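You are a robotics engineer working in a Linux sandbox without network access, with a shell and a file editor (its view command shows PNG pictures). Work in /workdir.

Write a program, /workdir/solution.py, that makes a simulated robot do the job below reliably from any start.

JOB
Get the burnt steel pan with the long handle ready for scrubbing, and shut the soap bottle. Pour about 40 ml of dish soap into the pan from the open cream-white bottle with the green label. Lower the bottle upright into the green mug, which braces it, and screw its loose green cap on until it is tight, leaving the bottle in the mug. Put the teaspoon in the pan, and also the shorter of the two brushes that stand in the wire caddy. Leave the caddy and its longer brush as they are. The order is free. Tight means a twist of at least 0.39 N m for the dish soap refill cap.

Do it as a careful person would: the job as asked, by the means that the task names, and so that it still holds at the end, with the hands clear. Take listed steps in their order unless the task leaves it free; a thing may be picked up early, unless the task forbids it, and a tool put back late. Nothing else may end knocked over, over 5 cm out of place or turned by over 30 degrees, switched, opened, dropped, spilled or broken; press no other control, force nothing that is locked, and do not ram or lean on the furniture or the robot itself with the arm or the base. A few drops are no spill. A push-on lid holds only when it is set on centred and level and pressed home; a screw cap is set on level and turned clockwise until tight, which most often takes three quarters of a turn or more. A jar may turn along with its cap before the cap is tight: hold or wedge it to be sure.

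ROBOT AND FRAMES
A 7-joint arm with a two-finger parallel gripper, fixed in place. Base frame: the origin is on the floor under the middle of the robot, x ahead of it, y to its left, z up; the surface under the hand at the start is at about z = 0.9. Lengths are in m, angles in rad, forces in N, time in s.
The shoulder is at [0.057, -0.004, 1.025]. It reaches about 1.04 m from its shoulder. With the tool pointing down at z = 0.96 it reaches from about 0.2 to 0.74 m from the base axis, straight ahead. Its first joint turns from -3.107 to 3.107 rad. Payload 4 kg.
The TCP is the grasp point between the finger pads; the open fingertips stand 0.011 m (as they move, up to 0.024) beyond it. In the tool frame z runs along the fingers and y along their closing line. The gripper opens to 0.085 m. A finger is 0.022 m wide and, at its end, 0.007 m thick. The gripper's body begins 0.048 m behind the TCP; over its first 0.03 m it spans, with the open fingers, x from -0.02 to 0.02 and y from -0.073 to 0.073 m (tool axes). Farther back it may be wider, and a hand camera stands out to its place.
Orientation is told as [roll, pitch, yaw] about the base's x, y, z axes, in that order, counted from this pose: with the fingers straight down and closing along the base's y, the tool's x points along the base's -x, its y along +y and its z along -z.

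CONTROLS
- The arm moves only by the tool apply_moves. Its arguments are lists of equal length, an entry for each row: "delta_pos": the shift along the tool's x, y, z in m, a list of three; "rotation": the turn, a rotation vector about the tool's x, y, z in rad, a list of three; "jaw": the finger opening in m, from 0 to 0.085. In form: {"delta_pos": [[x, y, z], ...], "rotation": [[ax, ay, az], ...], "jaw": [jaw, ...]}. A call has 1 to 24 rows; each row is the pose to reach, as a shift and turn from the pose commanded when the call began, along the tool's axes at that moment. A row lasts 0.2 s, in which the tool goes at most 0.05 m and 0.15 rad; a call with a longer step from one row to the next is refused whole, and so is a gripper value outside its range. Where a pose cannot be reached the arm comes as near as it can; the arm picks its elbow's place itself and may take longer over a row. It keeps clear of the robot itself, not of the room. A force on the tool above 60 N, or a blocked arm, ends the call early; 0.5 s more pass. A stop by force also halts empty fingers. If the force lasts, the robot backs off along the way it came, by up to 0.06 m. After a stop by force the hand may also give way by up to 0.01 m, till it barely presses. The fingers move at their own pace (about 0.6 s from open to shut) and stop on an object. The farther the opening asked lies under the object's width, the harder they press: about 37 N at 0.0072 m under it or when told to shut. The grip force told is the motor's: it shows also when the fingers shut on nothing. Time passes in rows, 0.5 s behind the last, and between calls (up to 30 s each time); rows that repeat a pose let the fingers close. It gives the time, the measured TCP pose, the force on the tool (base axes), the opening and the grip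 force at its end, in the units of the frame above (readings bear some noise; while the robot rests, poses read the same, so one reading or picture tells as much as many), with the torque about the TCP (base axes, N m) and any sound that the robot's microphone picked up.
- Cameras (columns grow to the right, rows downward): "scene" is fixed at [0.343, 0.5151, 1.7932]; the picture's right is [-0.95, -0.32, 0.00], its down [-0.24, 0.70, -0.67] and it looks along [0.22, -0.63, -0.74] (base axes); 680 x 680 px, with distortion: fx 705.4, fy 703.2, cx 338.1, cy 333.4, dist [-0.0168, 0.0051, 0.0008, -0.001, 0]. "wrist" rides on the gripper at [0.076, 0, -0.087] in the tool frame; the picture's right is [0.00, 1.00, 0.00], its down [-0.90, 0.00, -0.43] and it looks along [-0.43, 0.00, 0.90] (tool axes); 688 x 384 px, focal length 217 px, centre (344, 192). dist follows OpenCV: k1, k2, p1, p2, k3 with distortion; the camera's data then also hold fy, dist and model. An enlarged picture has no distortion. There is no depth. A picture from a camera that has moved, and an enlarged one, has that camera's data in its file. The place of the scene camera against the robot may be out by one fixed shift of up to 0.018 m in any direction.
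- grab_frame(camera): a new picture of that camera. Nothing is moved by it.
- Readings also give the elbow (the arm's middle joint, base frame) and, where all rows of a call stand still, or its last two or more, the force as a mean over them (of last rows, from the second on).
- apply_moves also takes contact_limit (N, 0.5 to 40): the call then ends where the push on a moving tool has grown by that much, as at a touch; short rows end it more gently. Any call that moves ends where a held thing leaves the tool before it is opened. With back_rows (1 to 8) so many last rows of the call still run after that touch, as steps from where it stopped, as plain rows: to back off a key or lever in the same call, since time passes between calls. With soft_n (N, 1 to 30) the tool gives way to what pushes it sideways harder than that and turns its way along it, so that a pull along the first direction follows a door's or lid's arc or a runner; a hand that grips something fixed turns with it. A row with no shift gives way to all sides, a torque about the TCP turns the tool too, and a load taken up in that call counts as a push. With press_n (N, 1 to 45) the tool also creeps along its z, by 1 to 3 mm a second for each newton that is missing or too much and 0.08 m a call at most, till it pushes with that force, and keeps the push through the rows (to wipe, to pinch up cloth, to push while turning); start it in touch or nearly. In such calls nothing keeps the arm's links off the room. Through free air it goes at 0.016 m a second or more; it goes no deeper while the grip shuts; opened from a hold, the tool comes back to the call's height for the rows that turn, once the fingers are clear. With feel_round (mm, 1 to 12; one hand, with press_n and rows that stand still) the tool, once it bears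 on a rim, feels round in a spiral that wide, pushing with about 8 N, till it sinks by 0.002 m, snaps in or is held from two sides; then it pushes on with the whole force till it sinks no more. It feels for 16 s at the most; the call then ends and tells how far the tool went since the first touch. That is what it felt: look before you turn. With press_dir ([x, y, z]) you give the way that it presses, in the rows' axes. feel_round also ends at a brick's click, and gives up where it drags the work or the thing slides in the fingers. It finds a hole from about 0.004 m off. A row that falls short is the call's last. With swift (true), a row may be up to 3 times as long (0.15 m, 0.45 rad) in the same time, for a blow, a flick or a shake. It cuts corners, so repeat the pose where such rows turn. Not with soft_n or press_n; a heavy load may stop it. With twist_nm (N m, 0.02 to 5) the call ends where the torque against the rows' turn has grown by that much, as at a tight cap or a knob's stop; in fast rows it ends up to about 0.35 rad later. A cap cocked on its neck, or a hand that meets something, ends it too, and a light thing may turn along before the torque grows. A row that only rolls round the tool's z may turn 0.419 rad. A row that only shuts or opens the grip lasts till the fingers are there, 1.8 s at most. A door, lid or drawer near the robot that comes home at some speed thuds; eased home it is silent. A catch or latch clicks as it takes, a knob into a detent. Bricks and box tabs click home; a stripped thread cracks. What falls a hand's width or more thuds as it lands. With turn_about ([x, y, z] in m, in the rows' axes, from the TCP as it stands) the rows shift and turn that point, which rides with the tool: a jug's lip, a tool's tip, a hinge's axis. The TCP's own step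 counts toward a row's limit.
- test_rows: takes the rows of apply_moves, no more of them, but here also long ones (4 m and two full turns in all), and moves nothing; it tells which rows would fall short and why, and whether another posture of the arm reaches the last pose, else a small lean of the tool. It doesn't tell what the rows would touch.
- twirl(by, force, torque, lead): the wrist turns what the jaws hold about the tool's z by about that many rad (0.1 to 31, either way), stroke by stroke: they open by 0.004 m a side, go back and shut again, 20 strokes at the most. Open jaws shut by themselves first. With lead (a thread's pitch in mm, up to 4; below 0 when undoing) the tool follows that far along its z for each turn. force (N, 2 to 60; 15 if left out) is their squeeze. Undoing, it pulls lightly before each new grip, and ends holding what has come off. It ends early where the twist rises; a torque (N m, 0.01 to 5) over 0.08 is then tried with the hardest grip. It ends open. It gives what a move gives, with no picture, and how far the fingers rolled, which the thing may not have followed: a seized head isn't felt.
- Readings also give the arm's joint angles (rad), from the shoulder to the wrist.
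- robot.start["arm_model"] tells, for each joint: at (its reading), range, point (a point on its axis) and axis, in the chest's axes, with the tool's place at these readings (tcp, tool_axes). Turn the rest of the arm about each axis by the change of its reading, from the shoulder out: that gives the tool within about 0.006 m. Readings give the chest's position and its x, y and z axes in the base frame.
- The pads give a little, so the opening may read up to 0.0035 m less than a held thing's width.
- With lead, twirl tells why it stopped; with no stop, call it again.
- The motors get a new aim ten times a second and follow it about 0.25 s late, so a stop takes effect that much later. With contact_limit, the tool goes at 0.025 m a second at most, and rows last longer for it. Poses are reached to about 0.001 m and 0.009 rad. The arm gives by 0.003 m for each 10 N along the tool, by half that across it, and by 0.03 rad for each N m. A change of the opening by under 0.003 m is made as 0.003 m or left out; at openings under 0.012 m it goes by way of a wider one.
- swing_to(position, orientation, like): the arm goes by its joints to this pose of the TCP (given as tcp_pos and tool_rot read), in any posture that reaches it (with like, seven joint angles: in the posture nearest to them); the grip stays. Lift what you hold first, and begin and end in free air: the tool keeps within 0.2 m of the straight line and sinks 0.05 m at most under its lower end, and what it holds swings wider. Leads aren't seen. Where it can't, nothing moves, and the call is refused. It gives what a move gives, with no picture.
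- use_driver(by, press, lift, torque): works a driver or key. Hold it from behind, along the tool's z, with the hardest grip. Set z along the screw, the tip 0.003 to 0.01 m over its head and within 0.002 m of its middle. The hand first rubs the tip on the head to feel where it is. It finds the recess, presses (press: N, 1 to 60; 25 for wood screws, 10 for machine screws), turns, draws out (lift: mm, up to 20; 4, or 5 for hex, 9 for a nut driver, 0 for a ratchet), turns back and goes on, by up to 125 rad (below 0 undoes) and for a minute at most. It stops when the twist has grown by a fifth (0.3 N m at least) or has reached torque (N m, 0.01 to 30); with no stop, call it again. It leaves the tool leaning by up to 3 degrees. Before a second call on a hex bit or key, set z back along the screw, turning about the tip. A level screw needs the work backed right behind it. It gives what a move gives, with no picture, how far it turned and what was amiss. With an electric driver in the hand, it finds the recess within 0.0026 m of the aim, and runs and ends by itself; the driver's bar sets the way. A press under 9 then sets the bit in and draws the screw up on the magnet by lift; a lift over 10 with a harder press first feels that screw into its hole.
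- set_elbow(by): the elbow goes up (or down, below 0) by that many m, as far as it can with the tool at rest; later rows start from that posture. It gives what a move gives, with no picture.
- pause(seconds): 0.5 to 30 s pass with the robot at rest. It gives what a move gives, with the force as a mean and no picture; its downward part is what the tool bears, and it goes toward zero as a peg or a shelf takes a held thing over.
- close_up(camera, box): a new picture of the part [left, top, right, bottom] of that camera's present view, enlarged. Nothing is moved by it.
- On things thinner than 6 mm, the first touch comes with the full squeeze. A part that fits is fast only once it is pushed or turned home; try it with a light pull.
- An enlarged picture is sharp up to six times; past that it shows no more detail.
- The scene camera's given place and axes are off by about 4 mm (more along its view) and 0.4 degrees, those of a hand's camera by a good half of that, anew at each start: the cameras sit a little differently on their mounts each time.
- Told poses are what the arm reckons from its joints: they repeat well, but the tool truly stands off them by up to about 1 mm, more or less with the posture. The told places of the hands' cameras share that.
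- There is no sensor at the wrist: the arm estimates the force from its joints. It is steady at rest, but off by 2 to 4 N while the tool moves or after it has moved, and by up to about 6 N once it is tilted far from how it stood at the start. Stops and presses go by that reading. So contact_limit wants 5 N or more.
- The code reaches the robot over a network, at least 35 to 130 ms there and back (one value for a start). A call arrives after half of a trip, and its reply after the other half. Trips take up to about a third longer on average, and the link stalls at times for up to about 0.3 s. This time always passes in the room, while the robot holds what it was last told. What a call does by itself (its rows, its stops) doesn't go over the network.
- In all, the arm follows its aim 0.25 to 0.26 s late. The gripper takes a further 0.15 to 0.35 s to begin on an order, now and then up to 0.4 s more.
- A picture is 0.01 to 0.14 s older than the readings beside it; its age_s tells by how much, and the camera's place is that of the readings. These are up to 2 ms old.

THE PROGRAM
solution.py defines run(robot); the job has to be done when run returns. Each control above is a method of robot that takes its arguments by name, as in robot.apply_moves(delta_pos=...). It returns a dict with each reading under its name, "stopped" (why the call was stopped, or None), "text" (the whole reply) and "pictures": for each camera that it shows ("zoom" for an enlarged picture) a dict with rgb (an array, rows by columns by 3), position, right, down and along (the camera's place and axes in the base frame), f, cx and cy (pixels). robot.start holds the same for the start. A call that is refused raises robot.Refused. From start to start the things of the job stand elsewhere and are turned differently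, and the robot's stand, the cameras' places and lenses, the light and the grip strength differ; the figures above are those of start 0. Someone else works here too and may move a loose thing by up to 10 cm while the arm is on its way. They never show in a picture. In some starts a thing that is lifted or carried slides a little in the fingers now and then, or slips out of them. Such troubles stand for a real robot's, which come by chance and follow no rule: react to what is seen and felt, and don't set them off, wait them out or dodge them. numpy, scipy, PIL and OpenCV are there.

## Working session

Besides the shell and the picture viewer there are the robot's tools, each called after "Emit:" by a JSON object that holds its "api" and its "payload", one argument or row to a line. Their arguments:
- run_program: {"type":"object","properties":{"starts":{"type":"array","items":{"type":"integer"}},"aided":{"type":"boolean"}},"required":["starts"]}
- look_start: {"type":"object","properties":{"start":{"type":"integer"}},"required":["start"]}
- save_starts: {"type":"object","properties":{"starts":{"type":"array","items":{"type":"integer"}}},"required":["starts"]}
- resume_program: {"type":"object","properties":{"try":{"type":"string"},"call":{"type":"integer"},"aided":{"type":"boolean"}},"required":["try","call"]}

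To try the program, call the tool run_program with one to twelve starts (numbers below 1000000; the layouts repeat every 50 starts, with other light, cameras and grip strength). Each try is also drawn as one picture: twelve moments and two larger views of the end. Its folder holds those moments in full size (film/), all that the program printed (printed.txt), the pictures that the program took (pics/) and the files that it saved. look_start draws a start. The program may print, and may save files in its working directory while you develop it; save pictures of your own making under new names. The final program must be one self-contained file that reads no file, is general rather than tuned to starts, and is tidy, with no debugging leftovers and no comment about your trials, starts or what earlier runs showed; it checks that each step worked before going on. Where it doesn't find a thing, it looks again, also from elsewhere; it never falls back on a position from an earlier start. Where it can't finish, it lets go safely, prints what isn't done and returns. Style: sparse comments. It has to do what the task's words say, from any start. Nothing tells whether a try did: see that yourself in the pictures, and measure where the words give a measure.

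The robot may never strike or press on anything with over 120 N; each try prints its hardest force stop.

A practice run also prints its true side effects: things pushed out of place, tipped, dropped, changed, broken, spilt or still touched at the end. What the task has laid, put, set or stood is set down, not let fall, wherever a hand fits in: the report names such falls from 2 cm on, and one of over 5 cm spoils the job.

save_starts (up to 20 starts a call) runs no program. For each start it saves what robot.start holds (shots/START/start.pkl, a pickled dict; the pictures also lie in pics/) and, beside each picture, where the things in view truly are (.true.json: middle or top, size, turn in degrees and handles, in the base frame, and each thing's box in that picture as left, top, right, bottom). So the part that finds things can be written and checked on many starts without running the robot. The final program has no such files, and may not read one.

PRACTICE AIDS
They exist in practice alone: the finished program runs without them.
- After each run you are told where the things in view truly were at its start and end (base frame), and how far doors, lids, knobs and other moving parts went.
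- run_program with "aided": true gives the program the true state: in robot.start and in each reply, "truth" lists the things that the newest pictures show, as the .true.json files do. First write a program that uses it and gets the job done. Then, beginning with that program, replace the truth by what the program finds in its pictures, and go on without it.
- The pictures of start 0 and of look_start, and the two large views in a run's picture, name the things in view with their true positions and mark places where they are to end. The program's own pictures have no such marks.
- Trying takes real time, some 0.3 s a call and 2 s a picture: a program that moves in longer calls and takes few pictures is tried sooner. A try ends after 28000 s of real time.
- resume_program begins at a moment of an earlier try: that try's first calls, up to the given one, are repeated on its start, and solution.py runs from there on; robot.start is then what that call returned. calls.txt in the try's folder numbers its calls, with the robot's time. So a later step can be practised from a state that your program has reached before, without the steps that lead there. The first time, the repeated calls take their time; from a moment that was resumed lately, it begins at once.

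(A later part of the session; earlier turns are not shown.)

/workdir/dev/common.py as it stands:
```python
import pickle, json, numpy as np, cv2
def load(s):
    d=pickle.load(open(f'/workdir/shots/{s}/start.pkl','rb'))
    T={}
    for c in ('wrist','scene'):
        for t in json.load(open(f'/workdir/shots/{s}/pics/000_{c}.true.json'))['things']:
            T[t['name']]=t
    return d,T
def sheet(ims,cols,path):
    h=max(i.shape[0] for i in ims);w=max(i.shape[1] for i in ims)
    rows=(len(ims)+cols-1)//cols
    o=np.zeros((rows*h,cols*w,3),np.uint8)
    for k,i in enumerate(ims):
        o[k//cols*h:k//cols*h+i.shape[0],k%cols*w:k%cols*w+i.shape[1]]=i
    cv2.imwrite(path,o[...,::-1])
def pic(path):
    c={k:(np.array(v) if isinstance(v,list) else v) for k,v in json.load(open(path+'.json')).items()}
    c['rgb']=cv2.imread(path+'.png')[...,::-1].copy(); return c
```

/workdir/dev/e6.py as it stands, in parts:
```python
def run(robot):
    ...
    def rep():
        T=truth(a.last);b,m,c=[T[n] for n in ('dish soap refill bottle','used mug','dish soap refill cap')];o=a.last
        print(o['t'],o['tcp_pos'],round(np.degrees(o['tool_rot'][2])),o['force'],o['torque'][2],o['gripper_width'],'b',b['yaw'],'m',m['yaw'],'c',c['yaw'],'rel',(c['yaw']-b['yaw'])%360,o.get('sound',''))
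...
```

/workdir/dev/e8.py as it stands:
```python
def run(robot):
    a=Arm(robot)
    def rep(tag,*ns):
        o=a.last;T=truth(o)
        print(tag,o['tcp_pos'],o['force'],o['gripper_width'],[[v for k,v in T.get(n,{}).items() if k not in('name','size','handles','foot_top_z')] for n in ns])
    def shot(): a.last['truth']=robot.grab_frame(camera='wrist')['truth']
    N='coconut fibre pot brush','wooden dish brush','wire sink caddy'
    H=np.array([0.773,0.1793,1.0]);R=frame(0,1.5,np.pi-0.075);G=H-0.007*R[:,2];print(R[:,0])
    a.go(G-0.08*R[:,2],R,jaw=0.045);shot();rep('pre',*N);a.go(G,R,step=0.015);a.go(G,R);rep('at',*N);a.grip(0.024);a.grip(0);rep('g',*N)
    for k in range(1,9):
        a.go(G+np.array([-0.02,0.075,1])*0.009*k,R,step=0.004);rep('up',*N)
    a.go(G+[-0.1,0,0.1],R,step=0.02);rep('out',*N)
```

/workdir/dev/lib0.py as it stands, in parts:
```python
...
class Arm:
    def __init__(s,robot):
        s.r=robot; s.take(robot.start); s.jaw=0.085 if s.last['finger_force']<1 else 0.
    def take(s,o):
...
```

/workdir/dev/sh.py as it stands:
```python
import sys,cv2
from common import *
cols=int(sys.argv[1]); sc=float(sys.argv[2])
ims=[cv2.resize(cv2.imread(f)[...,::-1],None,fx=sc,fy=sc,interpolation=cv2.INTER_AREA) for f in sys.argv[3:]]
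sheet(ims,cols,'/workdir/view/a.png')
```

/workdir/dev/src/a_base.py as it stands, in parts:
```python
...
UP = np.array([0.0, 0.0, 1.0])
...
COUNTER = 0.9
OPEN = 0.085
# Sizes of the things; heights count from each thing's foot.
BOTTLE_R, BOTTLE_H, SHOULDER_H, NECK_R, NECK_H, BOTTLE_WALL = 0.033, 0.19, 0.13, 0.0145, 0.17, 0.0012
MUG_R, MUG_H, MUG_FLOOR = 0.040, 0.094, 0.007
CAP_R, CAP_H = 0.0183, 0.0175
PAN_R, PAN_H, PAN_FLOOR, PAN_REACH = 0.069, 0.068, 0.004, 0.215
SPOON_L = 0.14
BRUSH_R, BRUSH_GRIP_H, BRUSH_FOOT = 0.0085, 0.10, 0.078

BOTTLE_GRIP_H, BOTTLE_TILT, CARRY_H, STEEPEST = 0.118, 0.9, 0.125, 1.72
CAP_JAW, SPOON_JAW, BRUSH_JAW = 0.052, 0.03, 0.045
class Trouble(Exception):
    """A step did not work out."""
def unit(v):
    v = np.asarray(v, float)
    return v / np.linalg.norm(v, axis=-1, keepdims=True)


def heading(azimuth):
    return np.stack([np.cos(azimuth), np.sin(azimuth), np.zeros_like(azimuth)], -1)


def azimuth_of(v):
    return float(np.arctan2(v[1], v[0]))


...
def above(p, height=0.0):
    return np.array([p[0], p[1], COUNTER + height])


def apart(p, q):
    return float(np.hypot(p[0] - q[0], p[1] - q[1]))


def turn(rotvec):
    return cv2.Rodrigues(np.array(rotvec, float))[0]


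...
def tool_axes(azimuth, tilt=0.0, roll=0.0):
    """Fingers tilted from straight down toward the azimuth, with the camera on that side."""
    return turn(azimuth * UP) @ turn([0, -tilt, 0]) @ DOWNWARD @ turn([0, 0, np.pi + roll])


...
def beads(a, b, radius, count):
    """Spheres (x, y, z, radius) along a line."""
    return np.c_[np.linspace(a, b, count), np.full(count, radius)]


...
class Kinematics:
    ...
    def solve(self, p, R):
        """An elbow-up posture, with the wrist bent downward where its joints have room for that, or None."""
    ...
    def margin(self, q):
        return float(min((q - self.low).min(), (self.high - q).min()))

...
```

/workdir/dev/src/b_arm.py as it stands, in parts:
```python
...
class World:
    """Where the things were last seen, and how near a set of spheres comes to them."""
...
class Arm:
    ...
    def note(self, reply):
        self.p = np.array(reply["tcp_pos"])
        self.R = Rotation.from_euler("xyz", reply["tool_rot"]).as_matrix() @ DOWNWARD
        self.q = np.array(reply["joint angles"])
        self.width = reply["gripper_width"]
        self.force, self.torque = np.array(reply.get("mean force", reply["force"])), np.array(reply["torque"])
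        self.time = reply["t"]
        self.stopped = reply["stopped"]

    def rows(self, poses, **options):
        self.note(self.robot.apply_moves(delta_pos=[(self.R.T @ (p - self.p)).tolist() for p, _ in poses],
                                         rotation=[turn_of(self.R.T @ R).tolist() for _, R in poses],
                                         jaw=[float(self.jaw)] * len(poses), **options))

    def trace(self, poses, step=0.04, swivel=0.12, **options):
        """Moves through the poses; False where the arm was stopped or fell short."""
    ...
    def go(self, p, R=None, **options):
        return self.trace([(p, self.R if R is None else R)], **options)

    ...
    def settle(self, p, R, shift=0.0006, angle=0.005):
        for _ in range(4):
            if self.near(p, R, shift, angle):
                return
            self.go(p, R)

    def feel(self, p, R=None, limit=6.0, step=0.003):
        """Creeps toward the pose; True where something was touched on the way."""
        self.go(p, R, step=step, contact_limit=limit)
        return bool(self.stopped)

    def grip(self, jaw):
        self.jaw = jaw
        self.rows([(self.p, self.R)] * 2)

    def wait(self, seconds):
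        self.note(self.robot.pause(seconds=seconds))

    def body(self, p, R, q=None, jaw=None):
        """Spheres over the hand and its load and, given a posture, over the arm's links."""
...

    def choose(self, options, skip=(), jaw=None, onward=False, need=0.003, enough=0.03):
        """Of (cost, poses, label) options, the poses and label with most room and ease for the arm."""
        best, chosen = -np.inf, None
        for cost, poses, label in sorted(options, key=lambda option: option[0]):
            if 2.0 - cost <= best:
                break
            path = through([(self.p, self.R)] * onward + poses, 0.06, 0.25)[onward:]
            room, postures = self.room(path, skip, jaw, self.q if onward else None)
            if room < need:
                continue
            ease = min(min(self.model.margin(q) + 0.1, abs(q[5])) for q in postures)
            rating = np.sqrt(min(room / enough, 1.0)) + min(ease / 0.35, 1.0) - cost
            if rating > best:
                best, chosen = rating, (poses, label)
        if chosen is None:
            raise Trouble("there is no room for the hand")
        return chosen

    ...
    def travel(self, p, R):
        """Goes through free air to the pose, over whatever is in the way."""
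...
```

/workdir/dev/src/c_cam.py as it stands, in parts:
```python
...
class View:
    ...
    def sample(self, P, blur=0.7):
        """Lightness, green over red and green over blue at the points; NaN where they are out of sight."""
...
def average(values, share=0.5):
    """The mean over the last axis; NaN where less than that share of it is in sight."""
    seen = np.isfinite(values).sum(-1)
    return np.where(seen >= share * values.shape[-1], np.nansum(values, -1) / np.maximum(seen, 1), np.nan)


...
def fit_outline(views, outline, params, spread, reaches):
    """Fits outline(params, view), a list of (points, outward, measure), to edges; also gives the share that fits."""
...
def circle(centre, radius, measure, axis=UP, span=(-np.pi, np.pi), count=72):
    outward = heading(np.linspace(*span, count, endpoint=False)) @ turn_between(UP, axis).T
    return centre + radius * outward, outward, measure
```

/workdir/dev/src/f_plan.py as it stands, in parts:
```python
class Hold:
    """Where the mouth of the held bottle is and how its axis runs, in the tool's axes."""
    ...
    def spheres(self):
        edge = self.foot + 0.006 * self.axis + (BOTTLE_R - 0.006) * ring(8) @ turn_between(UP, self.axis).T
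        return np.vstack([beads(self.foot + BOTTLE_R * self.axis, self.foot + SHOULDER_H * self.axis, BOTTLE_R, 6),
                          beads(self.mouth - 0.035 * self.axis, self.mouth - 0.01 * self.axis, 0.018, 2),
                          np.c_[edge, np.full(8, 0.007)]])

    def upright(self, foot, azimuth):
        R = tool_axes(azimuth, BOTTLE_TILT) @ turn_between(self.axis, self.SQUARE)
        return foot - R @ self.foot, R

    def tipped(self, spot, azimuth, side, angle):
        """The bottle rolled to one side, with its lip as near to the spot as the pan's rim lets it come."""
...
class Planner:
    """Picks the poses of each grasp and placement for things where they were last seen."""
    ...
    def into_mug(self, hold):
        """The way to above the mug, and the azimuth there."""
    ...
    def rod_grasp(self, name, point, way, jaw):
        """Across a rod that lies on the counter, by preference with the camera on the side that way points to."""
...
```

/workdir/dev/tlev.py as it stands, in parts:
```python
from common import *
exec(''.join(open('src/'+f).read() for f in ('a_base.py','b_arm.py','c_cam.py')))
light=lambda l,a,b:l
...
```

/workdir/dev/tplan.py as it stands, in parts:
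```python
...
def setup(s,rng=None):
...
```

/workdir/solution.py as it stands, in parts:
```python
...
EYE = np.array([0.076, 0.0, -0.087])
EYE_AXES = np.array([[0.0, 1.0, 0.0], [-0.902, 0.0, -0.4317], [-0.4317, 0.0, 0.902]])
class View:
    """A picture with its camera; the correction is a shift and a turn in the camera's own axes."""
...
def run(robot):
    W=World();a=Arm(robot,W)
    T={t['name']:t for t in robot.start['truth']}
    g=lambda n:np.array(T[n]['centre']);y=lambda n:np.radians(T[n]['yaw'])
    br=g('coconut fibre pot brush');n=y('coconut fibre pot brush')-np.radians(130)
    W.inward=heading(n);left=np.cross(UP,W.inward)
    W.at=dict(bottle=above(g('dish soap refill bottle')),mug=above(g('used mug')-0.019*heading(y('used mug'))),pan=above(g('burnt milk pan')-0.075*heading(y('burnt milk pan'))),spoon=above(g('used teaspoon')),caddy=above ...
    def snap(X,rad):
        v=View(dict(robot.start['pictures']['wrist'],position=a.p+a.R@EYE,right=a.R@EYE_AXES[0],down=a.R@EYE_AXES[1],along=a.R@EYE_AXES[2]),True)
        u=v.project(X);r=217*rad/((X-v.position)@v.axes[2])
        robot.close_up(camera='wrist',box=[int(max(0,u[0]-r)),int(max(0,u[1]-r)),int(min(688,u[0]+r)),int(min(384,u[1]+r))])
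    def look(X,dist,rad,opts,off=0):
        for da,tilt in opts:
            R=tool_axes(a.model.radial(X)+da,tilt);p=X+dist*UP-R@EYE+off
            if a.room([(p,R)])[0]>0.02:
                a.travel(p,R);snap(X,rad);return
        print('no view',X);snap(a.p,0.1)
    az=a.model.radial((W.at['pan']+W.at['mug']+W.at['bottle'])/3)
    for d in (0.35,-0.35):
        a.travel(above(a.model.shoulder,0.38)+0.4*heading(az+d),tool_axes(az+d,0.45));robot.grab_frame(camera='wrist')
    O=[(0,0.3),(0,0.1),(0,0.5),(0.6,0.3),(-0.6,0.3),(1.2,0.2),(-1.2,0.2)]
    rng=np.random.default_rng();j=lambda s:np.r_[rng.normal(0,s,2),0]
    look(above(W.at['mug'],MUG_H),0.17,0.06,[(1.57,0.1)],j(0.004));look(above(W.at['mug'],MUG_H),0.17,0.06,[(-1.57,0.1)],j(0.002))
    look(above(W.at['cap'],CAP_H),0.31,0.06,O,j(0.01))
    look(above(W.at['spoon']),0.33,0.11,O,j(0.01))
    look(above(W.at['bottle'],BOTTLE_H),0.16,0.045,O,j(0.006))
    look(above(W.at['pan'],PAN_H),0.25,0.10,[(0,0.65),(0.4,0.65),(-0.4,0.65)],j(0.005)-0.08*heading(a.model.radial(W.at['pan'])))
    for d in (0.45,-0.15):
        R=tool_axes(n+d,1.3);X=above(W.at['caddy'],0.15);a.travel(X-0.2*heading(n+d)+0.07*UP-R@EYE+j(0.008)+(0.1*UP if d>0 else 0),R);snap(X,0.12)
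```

View /workdir/view/a.png

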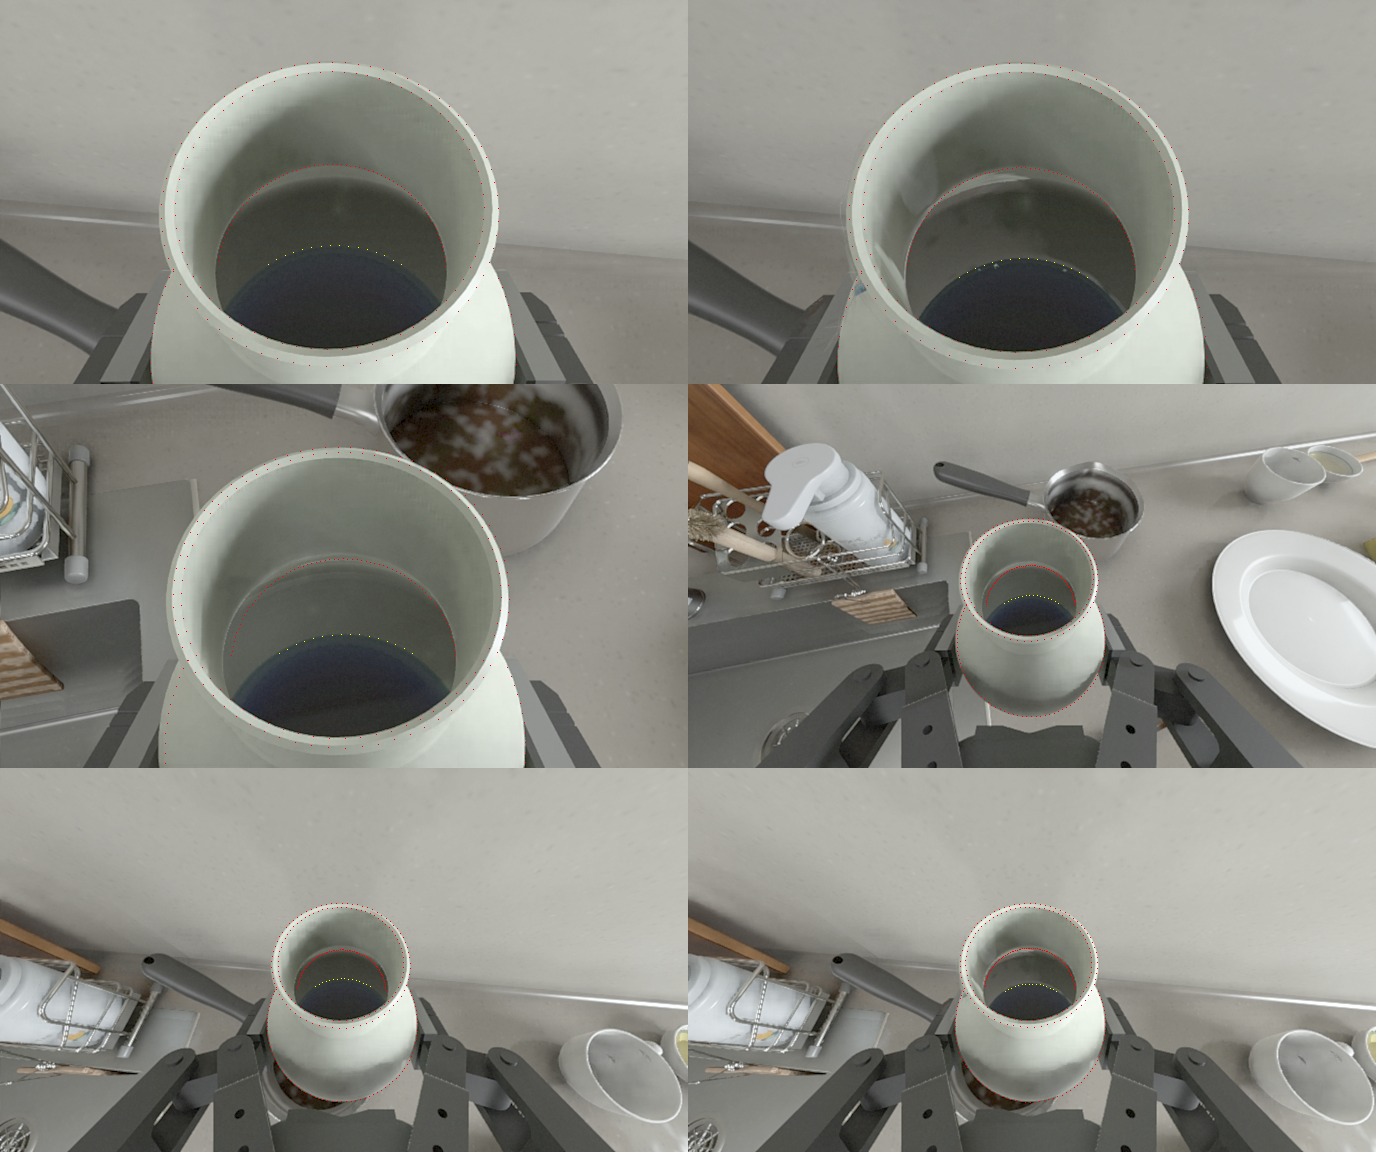

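```bash
cd /workdir/dev/src; python3 - <<'E'
s=open('a_base.py').read()
s=s.replace("BOTTLE_R, BOTTLE_H, SHOULDER_H, NECK_R, NECK_H, BOTTLE_WALL = 0.033, 0.19, 0.13, 0.0145, 0.17, 0.0012","BOTTLE_R, BOTTLE_H, SHOULDER_H, NECK_R, NECK_H, BOTTLE_WALL = 0.033, 0.19, 0.1335, 0.0145, 0.1715, 0.0012")
s=s.replace("BOTTLE_GRIP_H, BOTTLE_TILT, CARRY_H, STEEPEST = 0.118, 0.9, 0.125, 1.72","DOSE = 40.0\nBOTTLE_GRIP_H, BOTTLE_TILT, CARRY_H = 0.118, 0.9, 0.125")
open('a_base.py','w').write(s)
E
cat > d_fit.py <<'E'


def light(lightness, over_red, over_blue):
    return lightness


def dark(lightness, over_red, over_blue):
    return -lightness


def mouth_outline(mouth, axis=UP):
    return [circle(mouth, NECK_R, light, axis), circle(mouth, NECK_R - BOTTLE_WALL, dark, axis)]


def fit_held_bottle(views, mouth, axis):
    """The mouth and the axis of the bottle in the hand, or None."""
    far = azimuth_of(mouth - views[0].position)

    def outline(x, view):
        up = unit([x[3], x[4], 1.0])
        shoulder = x[:3] - (BOTTLE_H - SHOULDER_H) * up
        return mouth_outline(x[:3], up) + [circle(shoulder, BOTTLE_R, light, up, (far + 1.2, far + 5.1))]

    x, share = fit_outline(views, outline, [*mouth, *axis[:2]], [0.005] * 3 + [0.05] * 2, (0.005, 0.003, 0.002, 0.001, 0.0006))
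    return (x[:3], unit([x[3], x[4], 1.0])) if share > 0.25 else None


def soap_level(view, mouth, axis):
    """The height of the soap in the bottle, from its edge on the far wall as seen through the mouth."""
    heights = np.arange(0.015, SHOULDER_H, 0.0002)
    wall = circle(mouth - BOTTLE_H * axis, BOTTLE_R - BOTTLE_WALL, None, axis,
                  azimuth_of(mouth - view.position) + np.array([-0.7, 0.7]), 70)[0]
    wall -= np.outer(wall[:, 2] - (mouth - BOTTLE_H * axis)[2], axis / axis[2])
    P = wall + heights[:, None, None] * axis
    _, over_red, over_blue = view.sample(P, 1.0)
    blueness = over_red - over_blue
    for window in (mouth, mouth - (BOTTLE_H - NECK_H + 0.003) * axis):
        rays = P - view.position
        passing = view.position + rays * ((window - view.position) @ axis / (rays @ axis))[..., None]
        blueness[np.linalg.norm(passing - window, axis=-1) > NECK_R - BOTTLE_WALL - 0.0005] = np.nan
    fall = -ndimage.gaussian_filter1d(average(blueness, 0.3), 5, order=1, mode="nearest", truncate=2.5)
    fall = np.nan_to_num(fall)
    return float(heights[fall.argmax()]) if 12.5 * fall.max() > 0.02 else None


def millilitres(level):
    return 1e6 * np.pi * (BOTTLE_R - BOTTLE_WALL) ** 2 * (level - 0.002)


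def brim_angle(volume):
    """The tilt at which so many millilitres reach the lip."""
    heights = np.arange(0.0025, BOTTLE_H, 0.001)
    radii = np.interp(heights, [SHOULDER_H, NECK_H], [BOTTLE_R, NECK_R]) - BOTTLE_WALL
    angles = np.linspace(1.8, 0.6, 121)
    depth = np.clip(((BOTTLE_H - heights) / np.tan(angles)[:, None] - radii[-1]) / radii, -1, 1)
    areas = radii ** 2 * (np.arccos(-depth) + depth * np.sqrt(1 - depth ** 2))
    return float(np.interp(volume, 1e3 * areas.sum(1), angles))
E
cat > e_eyes.py <<'E'


# For each thing: the height of its top, the camera's distance from that, and half the width of its close-up.
SIGHTS = {"bottle": (BOTTLE_H, 0.16, 0.05), "mug": (MUG_H, 0.23, 0.09), "cap": (CAP_H, 0.31, 0.06),
          "spoon": (0.005, 0.33, 0.11), "pan": (PAN_H, 0.27, 0.13)}
# Azimuth, reach, facing and tilt of the hand for pictures of the whole counter.
OUTLOOKS = ((0.2, 0.36, -0.1, 0.9), (-0.75, 0.36, -0.3, 0.85), (-0.95, 0.42, 1.1, 0.55), (0.0, 0.42, -1.9, 0.55))


class Eyes:
    def __init__(self, robot, arm, world):
        self.robot, self.arm, self.world = robot, arm, world
        self.grey = {"scene": None, "wrist": None}
        self.correction = {"scene": np.zeros(6), "wrist": np.zeros(6)}
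        self.lens = robot.start["pictures"]["wrist"]

    def view(self, picture, camera):
        cover = self.arm.body(self.arm.p, self.arm.R, self.arm.q)
        return View(picture, self.grey[camera], self.correction[camera], cover)

    def frame(self, camera):
        return self.view(self.robot.grab_frame(camera=camera)["pictures"][camera], camera)

    def close_up(self, point, half):
        right, down, along = EYE_AXES @ (self.arm.R.T @ (point - self.arm.p) - EYE)
        scale = self.lens["f"] / max(along, 0.02)
        size = np.array(self.lens["rgb"].shape[1::-1])
        half = min(half * scale, size[1] / 2)
        middle = np.clip([self.lens["cx"] + scale * right, self.lens["cy"] + scale * down], half, size - half)
        box = np.r_[middle - half, middle + half].round().astype(int).tolist()
        return self.view(self.robot.close_up(camera="wrist", box=box)["pictures"]["zoom"], "wrist")

    def outlook(self, azimuth, reach, facing, tilt):
        self.arm.travel(above(self.arm.model.shoulder + reach * heading(self.ahead + azimuth), 0.38),
                        tool_axes(self.ahead + facing, tilt))
        return self.frame("wrist")

    def survey(self):
        scene = self.view(self.robot.start["pictures"]["scene"], "scene")
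        self.ahead = self.arm.model.radial(scene.position + scene.axes[2] * (COUNTER - scene.position[2]) / scene.axes[2, 2])
        views = [scene] + [self.outlook(*outlook) for outlook in OUTLOOKS] + [self.frame("scene")]
        self.locate_all(views)

    def hover(self, name, stances=None):
        """Brings the camera over the thing, or as nearly so as the arm reaches."""
        top, distance, _ = SIGHTS[name]
        target = self.world.at[name] + top * UP
        radial = self.arm.model.radial(target)
        options = []
        for offset, tilt, slant in stances or itertools.product((0, 0.5, -0.5, 1.1, -1.1), (0.3, 0.1, 0.5, 0.7, 0.9), (0, 0.3, 0.55)):
            if stances or 0 <= tilt - slant <= 0.5:
                R = tool_axes(radial + offset, tilt)
                eye = target + distance * (UP - np.tan(slant) * heading(radial + offset))
                options.append((0.1 * abs(offset) + 0.2 * abs(tilt - slant - 0.3) + 0.5 * slant, [(eye - R @ EYE, R)], None))
        self.arm.travel(*self.arm.choose(options, enough=0.02, nimble=False)[0][0])

    def glance(self, name):
        top, _, half = SIGHTS[name]
        return self.close_up(self.world.at[name] + top * UP, half)

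    def calibrate(self):
        for stance in ((1.57, 0.1, 0), (0, 0.7, 0), (-1.57, 0.1, 0)):
            self.hover("mug", [stance, (stance[0] + 0.7, stance[1], 0)])
            self.measure("mug", self.glance("mug"))

    def find(self, name):
        for _ in range(3):
            self.hover(name)
            if self.check(name, 0.03):
                return
        raise Trouble(f"the {name} was not found")

    def check(self, name, slack):
        """Measures the thing from here; True where it is within the slack of where it was."""
        before = self.world.at[name]
        return self.measure(name, self.glance(name)) and apart(before, self.world.at[name]) < slack

    def held_bottle(self, hold, gauge=False):
        """The bottle's present hold and, if asked, the millilitres in it."""
        p, R = self.arm.p, self.arm.R
        views = [self.frame("wrist")]
        found = fit_held_bottle(views, p + R @ hold.mouth, R @ hold.axis)
        if found and gauge:
            views.append(self.close_up(found[0], NECK_R + 0.001))
            found = fit_held_bottle(views, *found)
        if not found:
            raise Trouble("the bottle is not seen in the hand")
        level = soap_level(views[-1], *found)
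        return Hold(R.T @ (found[0] - p), R.T @ found[1]), level and millilitres(level)
E
cat > g_job.py <<'E'


class Job:
    def __init__(self, robot):
        self.world = World()
        self.arm = Arm(robot, self.world)
        self.eyes = Eyes(robot, self.arm, self.world)
        self.plan = Planner(self.arm, self.world)

    def take(self, name, grasp, jaw, width):
        """Shuts the fingers on the thing once it is seen to be still where the grasp was planned."""
        arm = self.arm
        for _ in range(4):
            arm.grip(OPEN)
            self.eyes.find(name)
            planned = self.world.at[name]
            ready, (p, R) = grasp()[:2]
            arm.grip(jaw)
            arm.travel(*ready)
            if not self.eyes.check(name, 0.008):
                continue
            p = p + self.world.at[name] - planned
            if not arm.feel(p, R, limit=12.0, step=0.005):
                arm.settle(p, R)
                arm.grip(0.0)
                if abs(arm.width - width) < 0.004:
                    return
                arm.grip(jaw)
            arm.go(*ready)
        raise Trouble(f"the {name} could not be gripped")

    def take_bottle(self):
        self.take("bottle", self.plan.bottle_grasp, OPEN, 2 * BOTTLE_R)
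        self.hold = Hold((BOTTLE_H - BOTTLE_GRIP_H) * Hold.SQUARE, Hold.SQUARE)
        self.regard_bottle()
        self.arm.go(above(self.arm.p, BOTTLE_GRIP_H + CARRY_H), step=0.015)
        del self.world.at["bottle"]

    def regard_bottle(self, gauge=False):
        self.hold, volume = self.eyes.held_bottle(self.hold, gauge)
        self.arm.load = self.hold.spheres()
        return volume

    def tip(self, stance, volume, wanted):
        """Tips the bottle until it runs slowly and holds it there till the wanted weight is gone."""
        arm = self.arm
        onset = brim_angle(volume)
        angle = onset - 0.05
        arm.trace([self.hold.tipped(*stance, a) for a in np.linspace(0, angle, 22)])
        gone = rate = 0.0
        while angle < onset + 0.14:
            moved = arm.time
            arm.wait(0.5)
            times, forces = [arm.time], [arm.force[2]]
            while len(times) < 4 or rate > 1.0:
                arm.wait(0.5)
                times.append(arm.time)
                forces.append(arm.force[2])
                rate = 100 * np.polyfit(times[-5:], forces[-5:], 1)[0]
                first = 100 * np.polyfit(times[:5], forces[:5], 1)[0]
                now = gone + max(0, first) * (times[0] - moved - 0.5) + 100 * (forces[-1] - forces[0])
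                if now + 1.5 * rate > wanted:
                    break
            log("tip", np.degrees([angle - onset, np.arccos((arm.R @ self.hold.axis)[2])]).round(2), round(moved, 1), times[0], times[-1], (100 * (np.array(forces) - forces[0])).round().astype(int).tolist())
            gone = now if first > 0.6 else gone
            if now + 1.5 * rate > wanted:
                break
            angle += 0.017
            arm.go(*self.hold.tipped(*stance, angle))
        self.eyes.frame("wrist")
        arm.trace([self.hold.tipped(*stance, a) for a in np.linspace(angle, 0, 18)[1:]])
        return gone + 1.5 * rate

    def pour(self):
        self.eyes.find("pan")
        self.take_bottle()
        full = left = self.regard_bottle(gauge=True)
        for k in range(3):
            way, stance = self.plan.pour(self.hold, brim_angle(left) + 0.14)
            self.arm.trace(way, step=0.025, swivel=0.09)
            if k == 0:
                full = left = self.regard_bottle(gauge=True)
            felt = self.tip(stance, left, DOSE - (full - left) - 2)
            self.arm.go(*way[-1])
            self.arm.wait(1.0)
            left = self.regard_bottle(gauge=True)
            say("poured", round(full), round(felt, 1), round(full - left, 1))
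            if full - left > DOSE - 6:
                return

    def stand_in_mug(self):
        arm = self.arm
        for _ in range(3):
            way, azimuth = self.plan.into_mug(self.hold)
            arm.trace(way, step=0.025, swivel=0.09)
            self.regard_bottle()
            before = self.world.at["mug"]
            self.eyes.measure("mug", self.eyes.frame("scene"))
            if apart(before, self.world.at["mug"]) < 0.01:
                break
        mug = self.world.at["mug"]
        arm.settle(*self.hold.upright(above(mug, MUG_H + 0.008), azimuth))
        arm.feel(*self.hold.upright(above(mug, 0.0), azimuth), limit=8.0, step=0.005)
        foot = arm.p + arm.R @ self.hold.foot
        log("foot", foot.round(4), arm.stopped)
        arm.grip(OPEN)
        arm.load = None
        self.world.at["bottle"] = above(foot, MUG_FLOOR)
        arm.go(arm.p - 0.07 * heading(azimuth) + 0.035 * UP, step=0.02)
        self.eyes.frame("wrist")

    def spin(self, axis, angle, pace, **options):
        """Turns the hand clockwise about an upright axis."""
        arm = self.arm
        count = int(np.ceil(abs(angle) / pace))
        turns = [turn(-UP * angle * k / count) for k in range(1, count + 1)]
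        arm.rows([(axis + T @ (arm.p - axis), T @ arm.R) for T in turns], **options)

    def set_cap(self):
        arm = self.arm
        self.eyes.find("bottle")
        self.take("cap", self.plan.cap_grasp, CAP_JAW, 2 * CAP_R)
        level, under = arm.R, arm.R.T @ (self.world.at["cap"] - arm.p) * [1, 0, 1]
        self.eyes.close_up(arm.p + arm.R @ under + CAP_H * UP, 0.03)
        arm.go(arm.p - 0.05 * arm.R[:, 2], step=0.015)
        del self.world.at["cap"]
        arm.load = np.array([[*(under + level.T @ UP * CAP_H / 2), CAP_R + 0.002]])
        mouth = self.world.at["bottle"] + BOTTLE_H * UP
        first = arm.model.radial(mouth) + 1.4
        R = turn(UP * (first - azimuth_of(level[:, 0]))) @ level
        arm.travel(mouth + 0.045 * UP - R @ under, R)
        self.eyes.measure("bottle", self.eyes.close_up(mouth + 0.035 * UP, 0.04))
        mouth = self.world.at["bottle"] + BOTTLE_H * UP
        arm.settle(mouth + 0.005 * UP - R @ under, R)
        arm.feel(mouth - 0.016 * UP - R @ under, R, step=0.002)
        log("cap on", (arm.p + arm.R @ under - mouth).round(4), arm.stopped)
        self.spin(mouth, 2.8, 0.2, press_n=15, press_dir=(-arm.R.T @ UP).tolist())
        log("stroke", (arm.p + arm.R @ under - mouth).round(4), arm.stopped, arm.torque, arm.force)
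        arm.grip(CAP_JAW)
        arm.go(arm.p + 0.045 * UP)
        arm.load = None

    def tighten(self):
        arm = self.arm
        top = self.world.at["bottle"] + (BOTTLE_H + 0.006) * UP
        R = tool_axes(arm.model.radial(top) + 1.4)
        for _ in range(4):
            arm.go(top + 0.07 * UP, R)
            self.eyes.measure("bottle", self.eyes.close_up(top, 0.04))
            top = self.world.at["bottle"] + (BOTTLE_H + 0.006) * UP
            arm.grip(0.024)
            arm.settle(top + 0.031 * UP, R)
            arm.feel(top + 0.015 * UP, R, step=0.002)
            arm.rows([(arm.p, arm.R)] * 8, press_n=45)
            twists = []
            for _ in range(20):
                self.spin(top, 0.14, 0.05, press_n=45)
                twists.append(arm.torque[2])
                log("twist", arm.torque[2], arm.force.round(1), (arm.p - top).round(4))
                if len(twists) > 2 and min(twists[-3:]) > 0.33:
                    break
            arm.go(arm.p + 0.045 * UP, step=0.01) or arm.go(top + 0.07 * UP)
            if min(twists[-3:]) > 0.33:
                say("twists", np.round(twists[-7:], 2))
                return

    def lay(self, end, along, slope, aside, jaw):
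        arm = self.arm
        for _ in range(3):
            (over, R), (p, _) = self.plan.lay(end, along, slope, aside, jaw)
            arm.travel(over, R)
            if self.eyes.check("pan", 0.006):
                break
        arm.go(p + 0.02 * UP, R, step=0.02)
        arm.feel(p - 0.002 * UP, R, limit=5.0)
        log("laid", (arm.p - p).round(4), arm.stopped, arm.width)
        arm.grip(jaw)
        arm.load = None
        arm.go(arm.p - 0.09 * arm.R[:, 2], step=0.015)
        arm.grip(OPEN)
        self.eyes.find("pan")

    def spoon(self):
        arm, world = self.arm, self.world

        def grasp():
            way = world.facing["spoon"] + np.pi
            return self.plan.rod_grasp("spoon", world.at["spoon"] + 0.01 * heading(way), way, SPOON_JAW)

        self.take("spoon", grasp, SPOON_JAW, 0.007)
        middle, along = arm.R.T @ (above(world.at.pop("spoon"), 0.005) - arm.p), arm.R.T @ heading(world.facing["spoon"])
        along = unit(along * [1, 0, 1]) * np.sign(along[0])
        end = middle * [1, 0, 1] - SPOON_L / 2 * along
        self.eyes.frame("wrist")
        arm.go(arm.p + 0.05 * UP, step=0.015)
        arm.load = beads(end + 0.01 * along, end + 0.10 * along, 0.008, 8)
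        self.lay(end, along, 0.6, -0.022, 0.022)

    def brush(self):
        arm, world = self.arm, self.world
        facing = azimuth_of(world.inward)
        for offset, back, height, tilt in ((0.5, 0.2, 0.25, 1.35), (0.0, 0.17, 0.18, 1.5)):
            R = tool_axes(facing + offset, tilt)
            arm.travel(above(world.at["caddy"], height) - back * heading(facing + offset) - R @ EYE, R)
            self.eyes.measure("caddy", self.eyes.close_up(above(world.at["caddy"], 0.15), 0.1))
        handle = above(world.at["caddy"], BRUSH_GRIP_H)
        axis = unit(turn(facing * UP) @ [-0.03, 0.078, 1.0])
        R = tool_axes(facing, 1.5, -0.075)
        p = handle - 0.007 * R[:, 2]
        arm.grip(BRUSH_JAW)
        arm.go(p - 0.07 * R[:, 2], R)
        self.eyes.measure("caddy", self.eyes.close_up(handle, 0.05))
        arm.feel(p, R, limit=10.0, step=0.005)
        arm.settle(p, R)
        arm.grip(0.024)
        arm.grip(0.0)
        self.eyes.frame("wrist")
        arm.trace([(p + 0.03 * axis, R), (p + 0.066 * axis - 0.006 * world.inward, turn(-0.06 * heading(facing + np.pi / 2)) @ R)], step=0.005)
        arm.go(arm.p - 0.12 * world.inward + 0.04 * UP, step=0.02)
        self.eyes.frame("wrist")
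        along = R.T @ axis
        end = np.array([0, 0, 0.007 + BRUSH_R * 0.8]) - BRUSH_FOOT * along
        arm.load = np.vstack([beads([0, 0, 0.007] - 0.07 * along, [0, 0, 0.007] + 0.02 * along, BRUSH_R, 8), [[0.055, 0, 0, 0.026]]])
        self.lay(end, along, 0.5, 0.01, 0.035)


def run(robot):
    job = Job(robot)
    for step in (job.eyes.survey, job.eyes.calibrate, job.pour, job.stand_in_mug, job.set_cap, job.tighten, job.spoon, job.brush):
        step()
E
python3 - <<'E'
s=open('b_arm.py').read()
s=s.replace("need=0.003, enough=0.03):","need=0.003, enough=0.03, nimble=True):")
s=s.replace("ease = min(min(self.model.margin(q) + 0.1, abs(q[5])) for q in postures)","ease = min(min(self.model.margin(q) + 0.1, abs(q[5]) if nimble else 1.0) for q in postures)")
s=s.replace('''        self.jaw = jaw
        self.rows([(self.p, self.R)] * 2)
''','''        if jaw != self.jaw:
            self.jaw = jaw
            self.rows([(self.p, self.R)] * 2)
''')
open('b_arm.py','w').write(s)
E
cd ..; cat > rec.py <<'E'


import pickle, sys, traceback
NAMES={'bottle':'dish soap refill bottle','pan':'burnt milk pan','mug':'used mug','spoon':'used teaspoon','brush':'coconut fibre pot brush','cap':'dish soap refill cap','long':'wooden dish brush','wire':'wire sink caddy'}
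REC=None
def log(*a):
    REC.lines.append('  '+' '.join(str(x) for x in a))
def say(*a):
    log(*a);print(*a)
class Rec:
    def __init__(s,robot):
        s.r=robot;s.start=robot.start;s.Refused=robot.Refused;s.T={};s.n=0;s.lines=[];s.shots=[];s.take('start',{},robot.start)
    def take(s,name,kw,o):
        f=sys._getframe();tags=[]
        while f:
            n=f.f_code.co_name
            if n not in ('take','call','run','rows','trace','<listcomp>','run0') and f.f_code.co_filename==s.take.__code__.co_filename:
                tags.append(n+(':'+f.f_locals['name'] if isinstance(f.f_locals.get('name'),str) else ''))
            f=f.f_back
        tag='/'.join(tags[::-1]);ch=[];seen=[]
        for t in o.get('truth') or []:
            for k,v in NAMES.items():
                if t['name']==v:
                    old=s.T.get(k);s.T[k]=t;seen.append(k)
                    if not old or old['centre']!=t['centre'] or old['yaw']!=t['yaw'] or old['tilt']!=t['tilt']:
                        ch.append('%s%s y%d t%d'%(k,t['centre'],t['yaw'],t['tilt']))
                    if old and np.linalg.norm(np.subtract(old['centre'],t['centre']))>0.012 and o['finger_force']<1 and 'lay' not in tag:
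                        print('JUMP',s.n,tag,k,old['centre'],t['centre'],t['tilt'])
        s.lines.append('%d %.1f %s %s p%s w%.4f F%s %s %s %s'%(s.n,o.get('t',0),name,tag,o.get('tcp_pos'),o.get('gripper_width',0),o.get('force'),o.get('stopped') or '',o.get('sound') or '',' '.join(ch)))
        for c in o.get('pictures') or {}:
            s.shots.append(dict(n=s.n,cam=c,of=kw.get('camera',c),tag=tag,T=dict(s.T),seen=seen,**{k:o.get(k) for k in ('tcp_pos','tool_rot','joint angles','gripper_width')}))
    def __getattr__(s,name):
        def call(**kw):
            s.n+=1
            try: o=getattr(s.r,name)(**kw)
            except s.Refused as e:
                s.lines.append('%d REFUSED %s %s'%(s.n,name,e));raise
            s.take(name,kw,o);return o
        return call
run0=run
def run(robot):
    global REC
    REC=Rec(robot)
    try: run0(REC)
    except Exception: say(traceback.format_exc()[-500:])
    open('log.txt','w').write('\n'.join(REC.lines)+'\n');pickle.dump((REC.shots,{k:v for k,v in robot.start.items() if k!='pictures'}),open('shots.pkl','wb'))
E
cat > stub.py <<'E'

def true_world(T):
    g=lambda n:np.array(T[n]['centre']);y=lambda n:np.radians(T[n]['yaw'])
    at={};facing={};inward=None
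    for n,o in (('bottle',0),('mug',0.019),('pan',0.075),('spoon',0),('cap',0)):
        if n in T: at[n]=above(g(n)-o*heading(y(n)));facing[n]=y(n)
    at['bottle'][2]=T['bottle']['centre'][2]-0.095
    if 'brush' in T:
        inward=heading(y('brush')-np.radians(130));at['caddy']=above(g('brush')+0.01*inward-0.006*np.cross(UP,inward))
    return at,facing,inward
def locate_all(self,views):
    self.world.at,self.world.facing,self.world.inward=true_world(REC.T)
def measure(self,name,view):
    at,facing,_=true_world(REC.T);self.world.at[name]=at[name]
    if name in facing: self.world.facing[name]=facing[name]
    return True
Eyes.locate_all=locate_all;Eyes.measure=measure
E
cat src/[a-g]_*.py rec.py stub.py > ../solution.py; python3 -c "import ast;ast.parse(open('/workdir/solution.py').read())"
```

```text
(no output)
```

Emit:
{"api": "run_program", "payload": {
  "starts": [1],
  "aided": true
}}

```text
start 1: the program ran to its end; ended at 20 s after 10 calls; force stops 0; side effects: none; picture: runs/018_start1/film.png
truly, at the start (base frame, m): dish soap refill bottle middle [0.551, -0.194, 0.995], turned 156.0 degrees; burnt milk pan middle [0.763, -0.125, 0.949], turned 90.0 degrees; used mug middle [0.237, -0.161, 0.947], turned 8.0 degrees; used teaspoon middle [0.465, -0.278, 0.907], turned -2.0 degrees; coconut fibre pot brush middle [0.763, 0.185, 1.004], turned 130.0 degrees; tap spout middle [0.673, 0.368, 1.193], turned to 0.0 degrees (shut 0.0, open 55.0)
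truly, at the end (base frame, m): dish soap refill bottle middle [0.551, -0.194, 0.995], turned 156.0 degrees; burnt milk pan middle [0.763, -0.125, 0.949], turned 90.0 degrees; used mug middle [0.237, -0.161, 0.947], turned 8.0 degrees; used teaspoon middle [0.465, -0.278, 0.907], turned -2.0 degrees; coconut fibre pot brush middle [0.763, 0.185, 1.004], turned 130.0 degrees; dish soap refill cap middle [0.48, -0.1, 0.909], turned -90.0 degrees
truly, parts that move: tap spout turns from 0 (shut) to 55 (open) degrees: 0 at the start, 0 to 0 on the way, 0 at the end; soap pump slides from 0 (shut) to 11 (open) mm: -0 at the start, -0 to -0 on the way, -0 at the end
~~~~~^^^^^^^^^^
  File "solution.py", line 587, in outlook
    self.arm.travel(above(self.arm.model.shoulder + reach * heading(self.ahead + azimuth), 0.38),
    ~~~~~~~~~~~~~~~^^^^^^^^^^^^^^^^^^^^^^^^^^^^^^^^^^^^^^^^^^^^^^^^^^^^^^^^^^^^^^^^^^^^^^^^^^^^^^
                    tool_axes(self.ahead + facing, tilt))
                    ^^^^^^^^^^^^^^^^^^^^^^^^^^^^^^^^^^^^^
  File "solution.py", line 372, in travel
    raise Trouble("a pose is out of reach")
<run_path>.Trouble: a pose is out of reach
```

```bash
cd /workdir/dev; cat ../runs/018_start1/log.txt | cut -c1-160 | head -12; python3 - <<'E'
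from tplan import *
W,a=setup(1)
for h in (0.38,0.35):
 for o in ((0.2, 0.36, -0.1, 0.9), (-0.75, 0.36, -0.3, 0.85), (-0.95, 0.42, 1.1, 0.55), (0.0, 0.42, -1.9, 0.55),(-0.95, 0.38, 0.7, 0.55), (0.0, 0.38, -1.6, 0.55)):
    q=a.model.solve(above(a.model.shoulder+o[1]*heading(o[0]),h),tool_axes(o[2],o[3]));print(h,o,None if q is None else (q.round(2),a.model.margin(q)))
E
python3 sh.py 2 1 ../runs/018_start1/pics/*wrist.png
```

```text
0 0.0 start __init__ p[0.3336, 0.174, 1.2634] w0.0852 F[0.0, 0.0, 0.0]   bottle[0.551, -0.194, 0.995] y156 t0 pan[0.763, -0.125, 0.949] y90 t0 mug[0.237, -0.161
1 0.9 apply_moves survey/outlook/travel/go p[0.2989, 0.1523, 1.263] w0.0852 F[-0.3, 0.9, -0.1]   
2 11.7 swing_to survey/outlook/travel/swing p[0.3749, 0.1747, 1.28] w0.0852 F[-0.9, 1.2, -0.6]   
3 0.0 grab_frame survey/outlook/frame pNone w0.0000 FNone   
4 REFUSED swing_to it found no way there; nothing moved
5 15.6 swing_to survey/outlook/travel/swing/swing p[0.3809, 0.0068, 1.2116] w0.0852 F[-1.6, 1.1, 0.1]   cap[0.48, -0.1, 0.909] y-90 t0
6 REFUSED swing_to it found no way there; nothing moved
7 17.9 swing_to survey/outlook/travel/swing/swing/swing p[0.3867, -0.0605, 1.2285] w0.0852 F[-1.6, 1.5, -1.0]   
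8 REFUSED swing_to it found no way there; nothing moved
9 19.4 apply_moves survey/outlook/travel/go p[0.3852, -0.1534, 1.2802] w0.0852 F[-1.2, -0.1, -0.5]   
10 0.0 grab_frame survey/outlook/frame pNone w0.0000 FNone   
  ~~~~~^^^^^^^^^^
0.38 (0.2, 0.36, -0.1, 0.9) (array([ 0.71, -0.39,  0.  ,  1.78,  0.67,  1.14, -0.89]), 0.755337009427151)
0.38 (-0.75, 0.36, -0.3, 0.85) (array([-1.34, -0.31,  0.  ,  1.69, -0.73,  1.32,  1.07]), 0.7215762198824431)
0.38 (-0.95, 0.42, 1.1, 0.55) None
0.38 (0.0, 0.42, -1.9, 0.55) None
0.38 (-0.95, 0.38, 0.7, 0.55) None
0.38 (0.0, 0.38, -1.6, 0.55) None
0.35 (0.2, 0.36, -0.1, 0.9) (array([ 0.71, -0.41,  0.  ,  1.88,  0.7 ,  1.07, -0.96]), 0.6538771165844957)
0.35 (-0.75, 0.36, -0.3, 0.85) (array([-1.34, -0.32,  0.  ,  1.79, -0.75,  1.25,  1.14]), 0.7361876457537255)
0.35 (-0.95, 0.42, 1.1, 0.55) None
0.35 (0.0, 0.42, -1.9, 0.55) None
0.35 (-0.95, 0.38, 0.7, 0.55) (array([-1.4 ,  0.3 , -0.09,  0.99, -0.53,  2.04,  1.81]), 0.0012523343228600936)
0.35 (0.0, 0.38, -1.6, 0.55) (array([ 0.45,  0.27,  0.08,  1.03,  0.54,  2.01, -1.77]), 0.029628641924425825)
```

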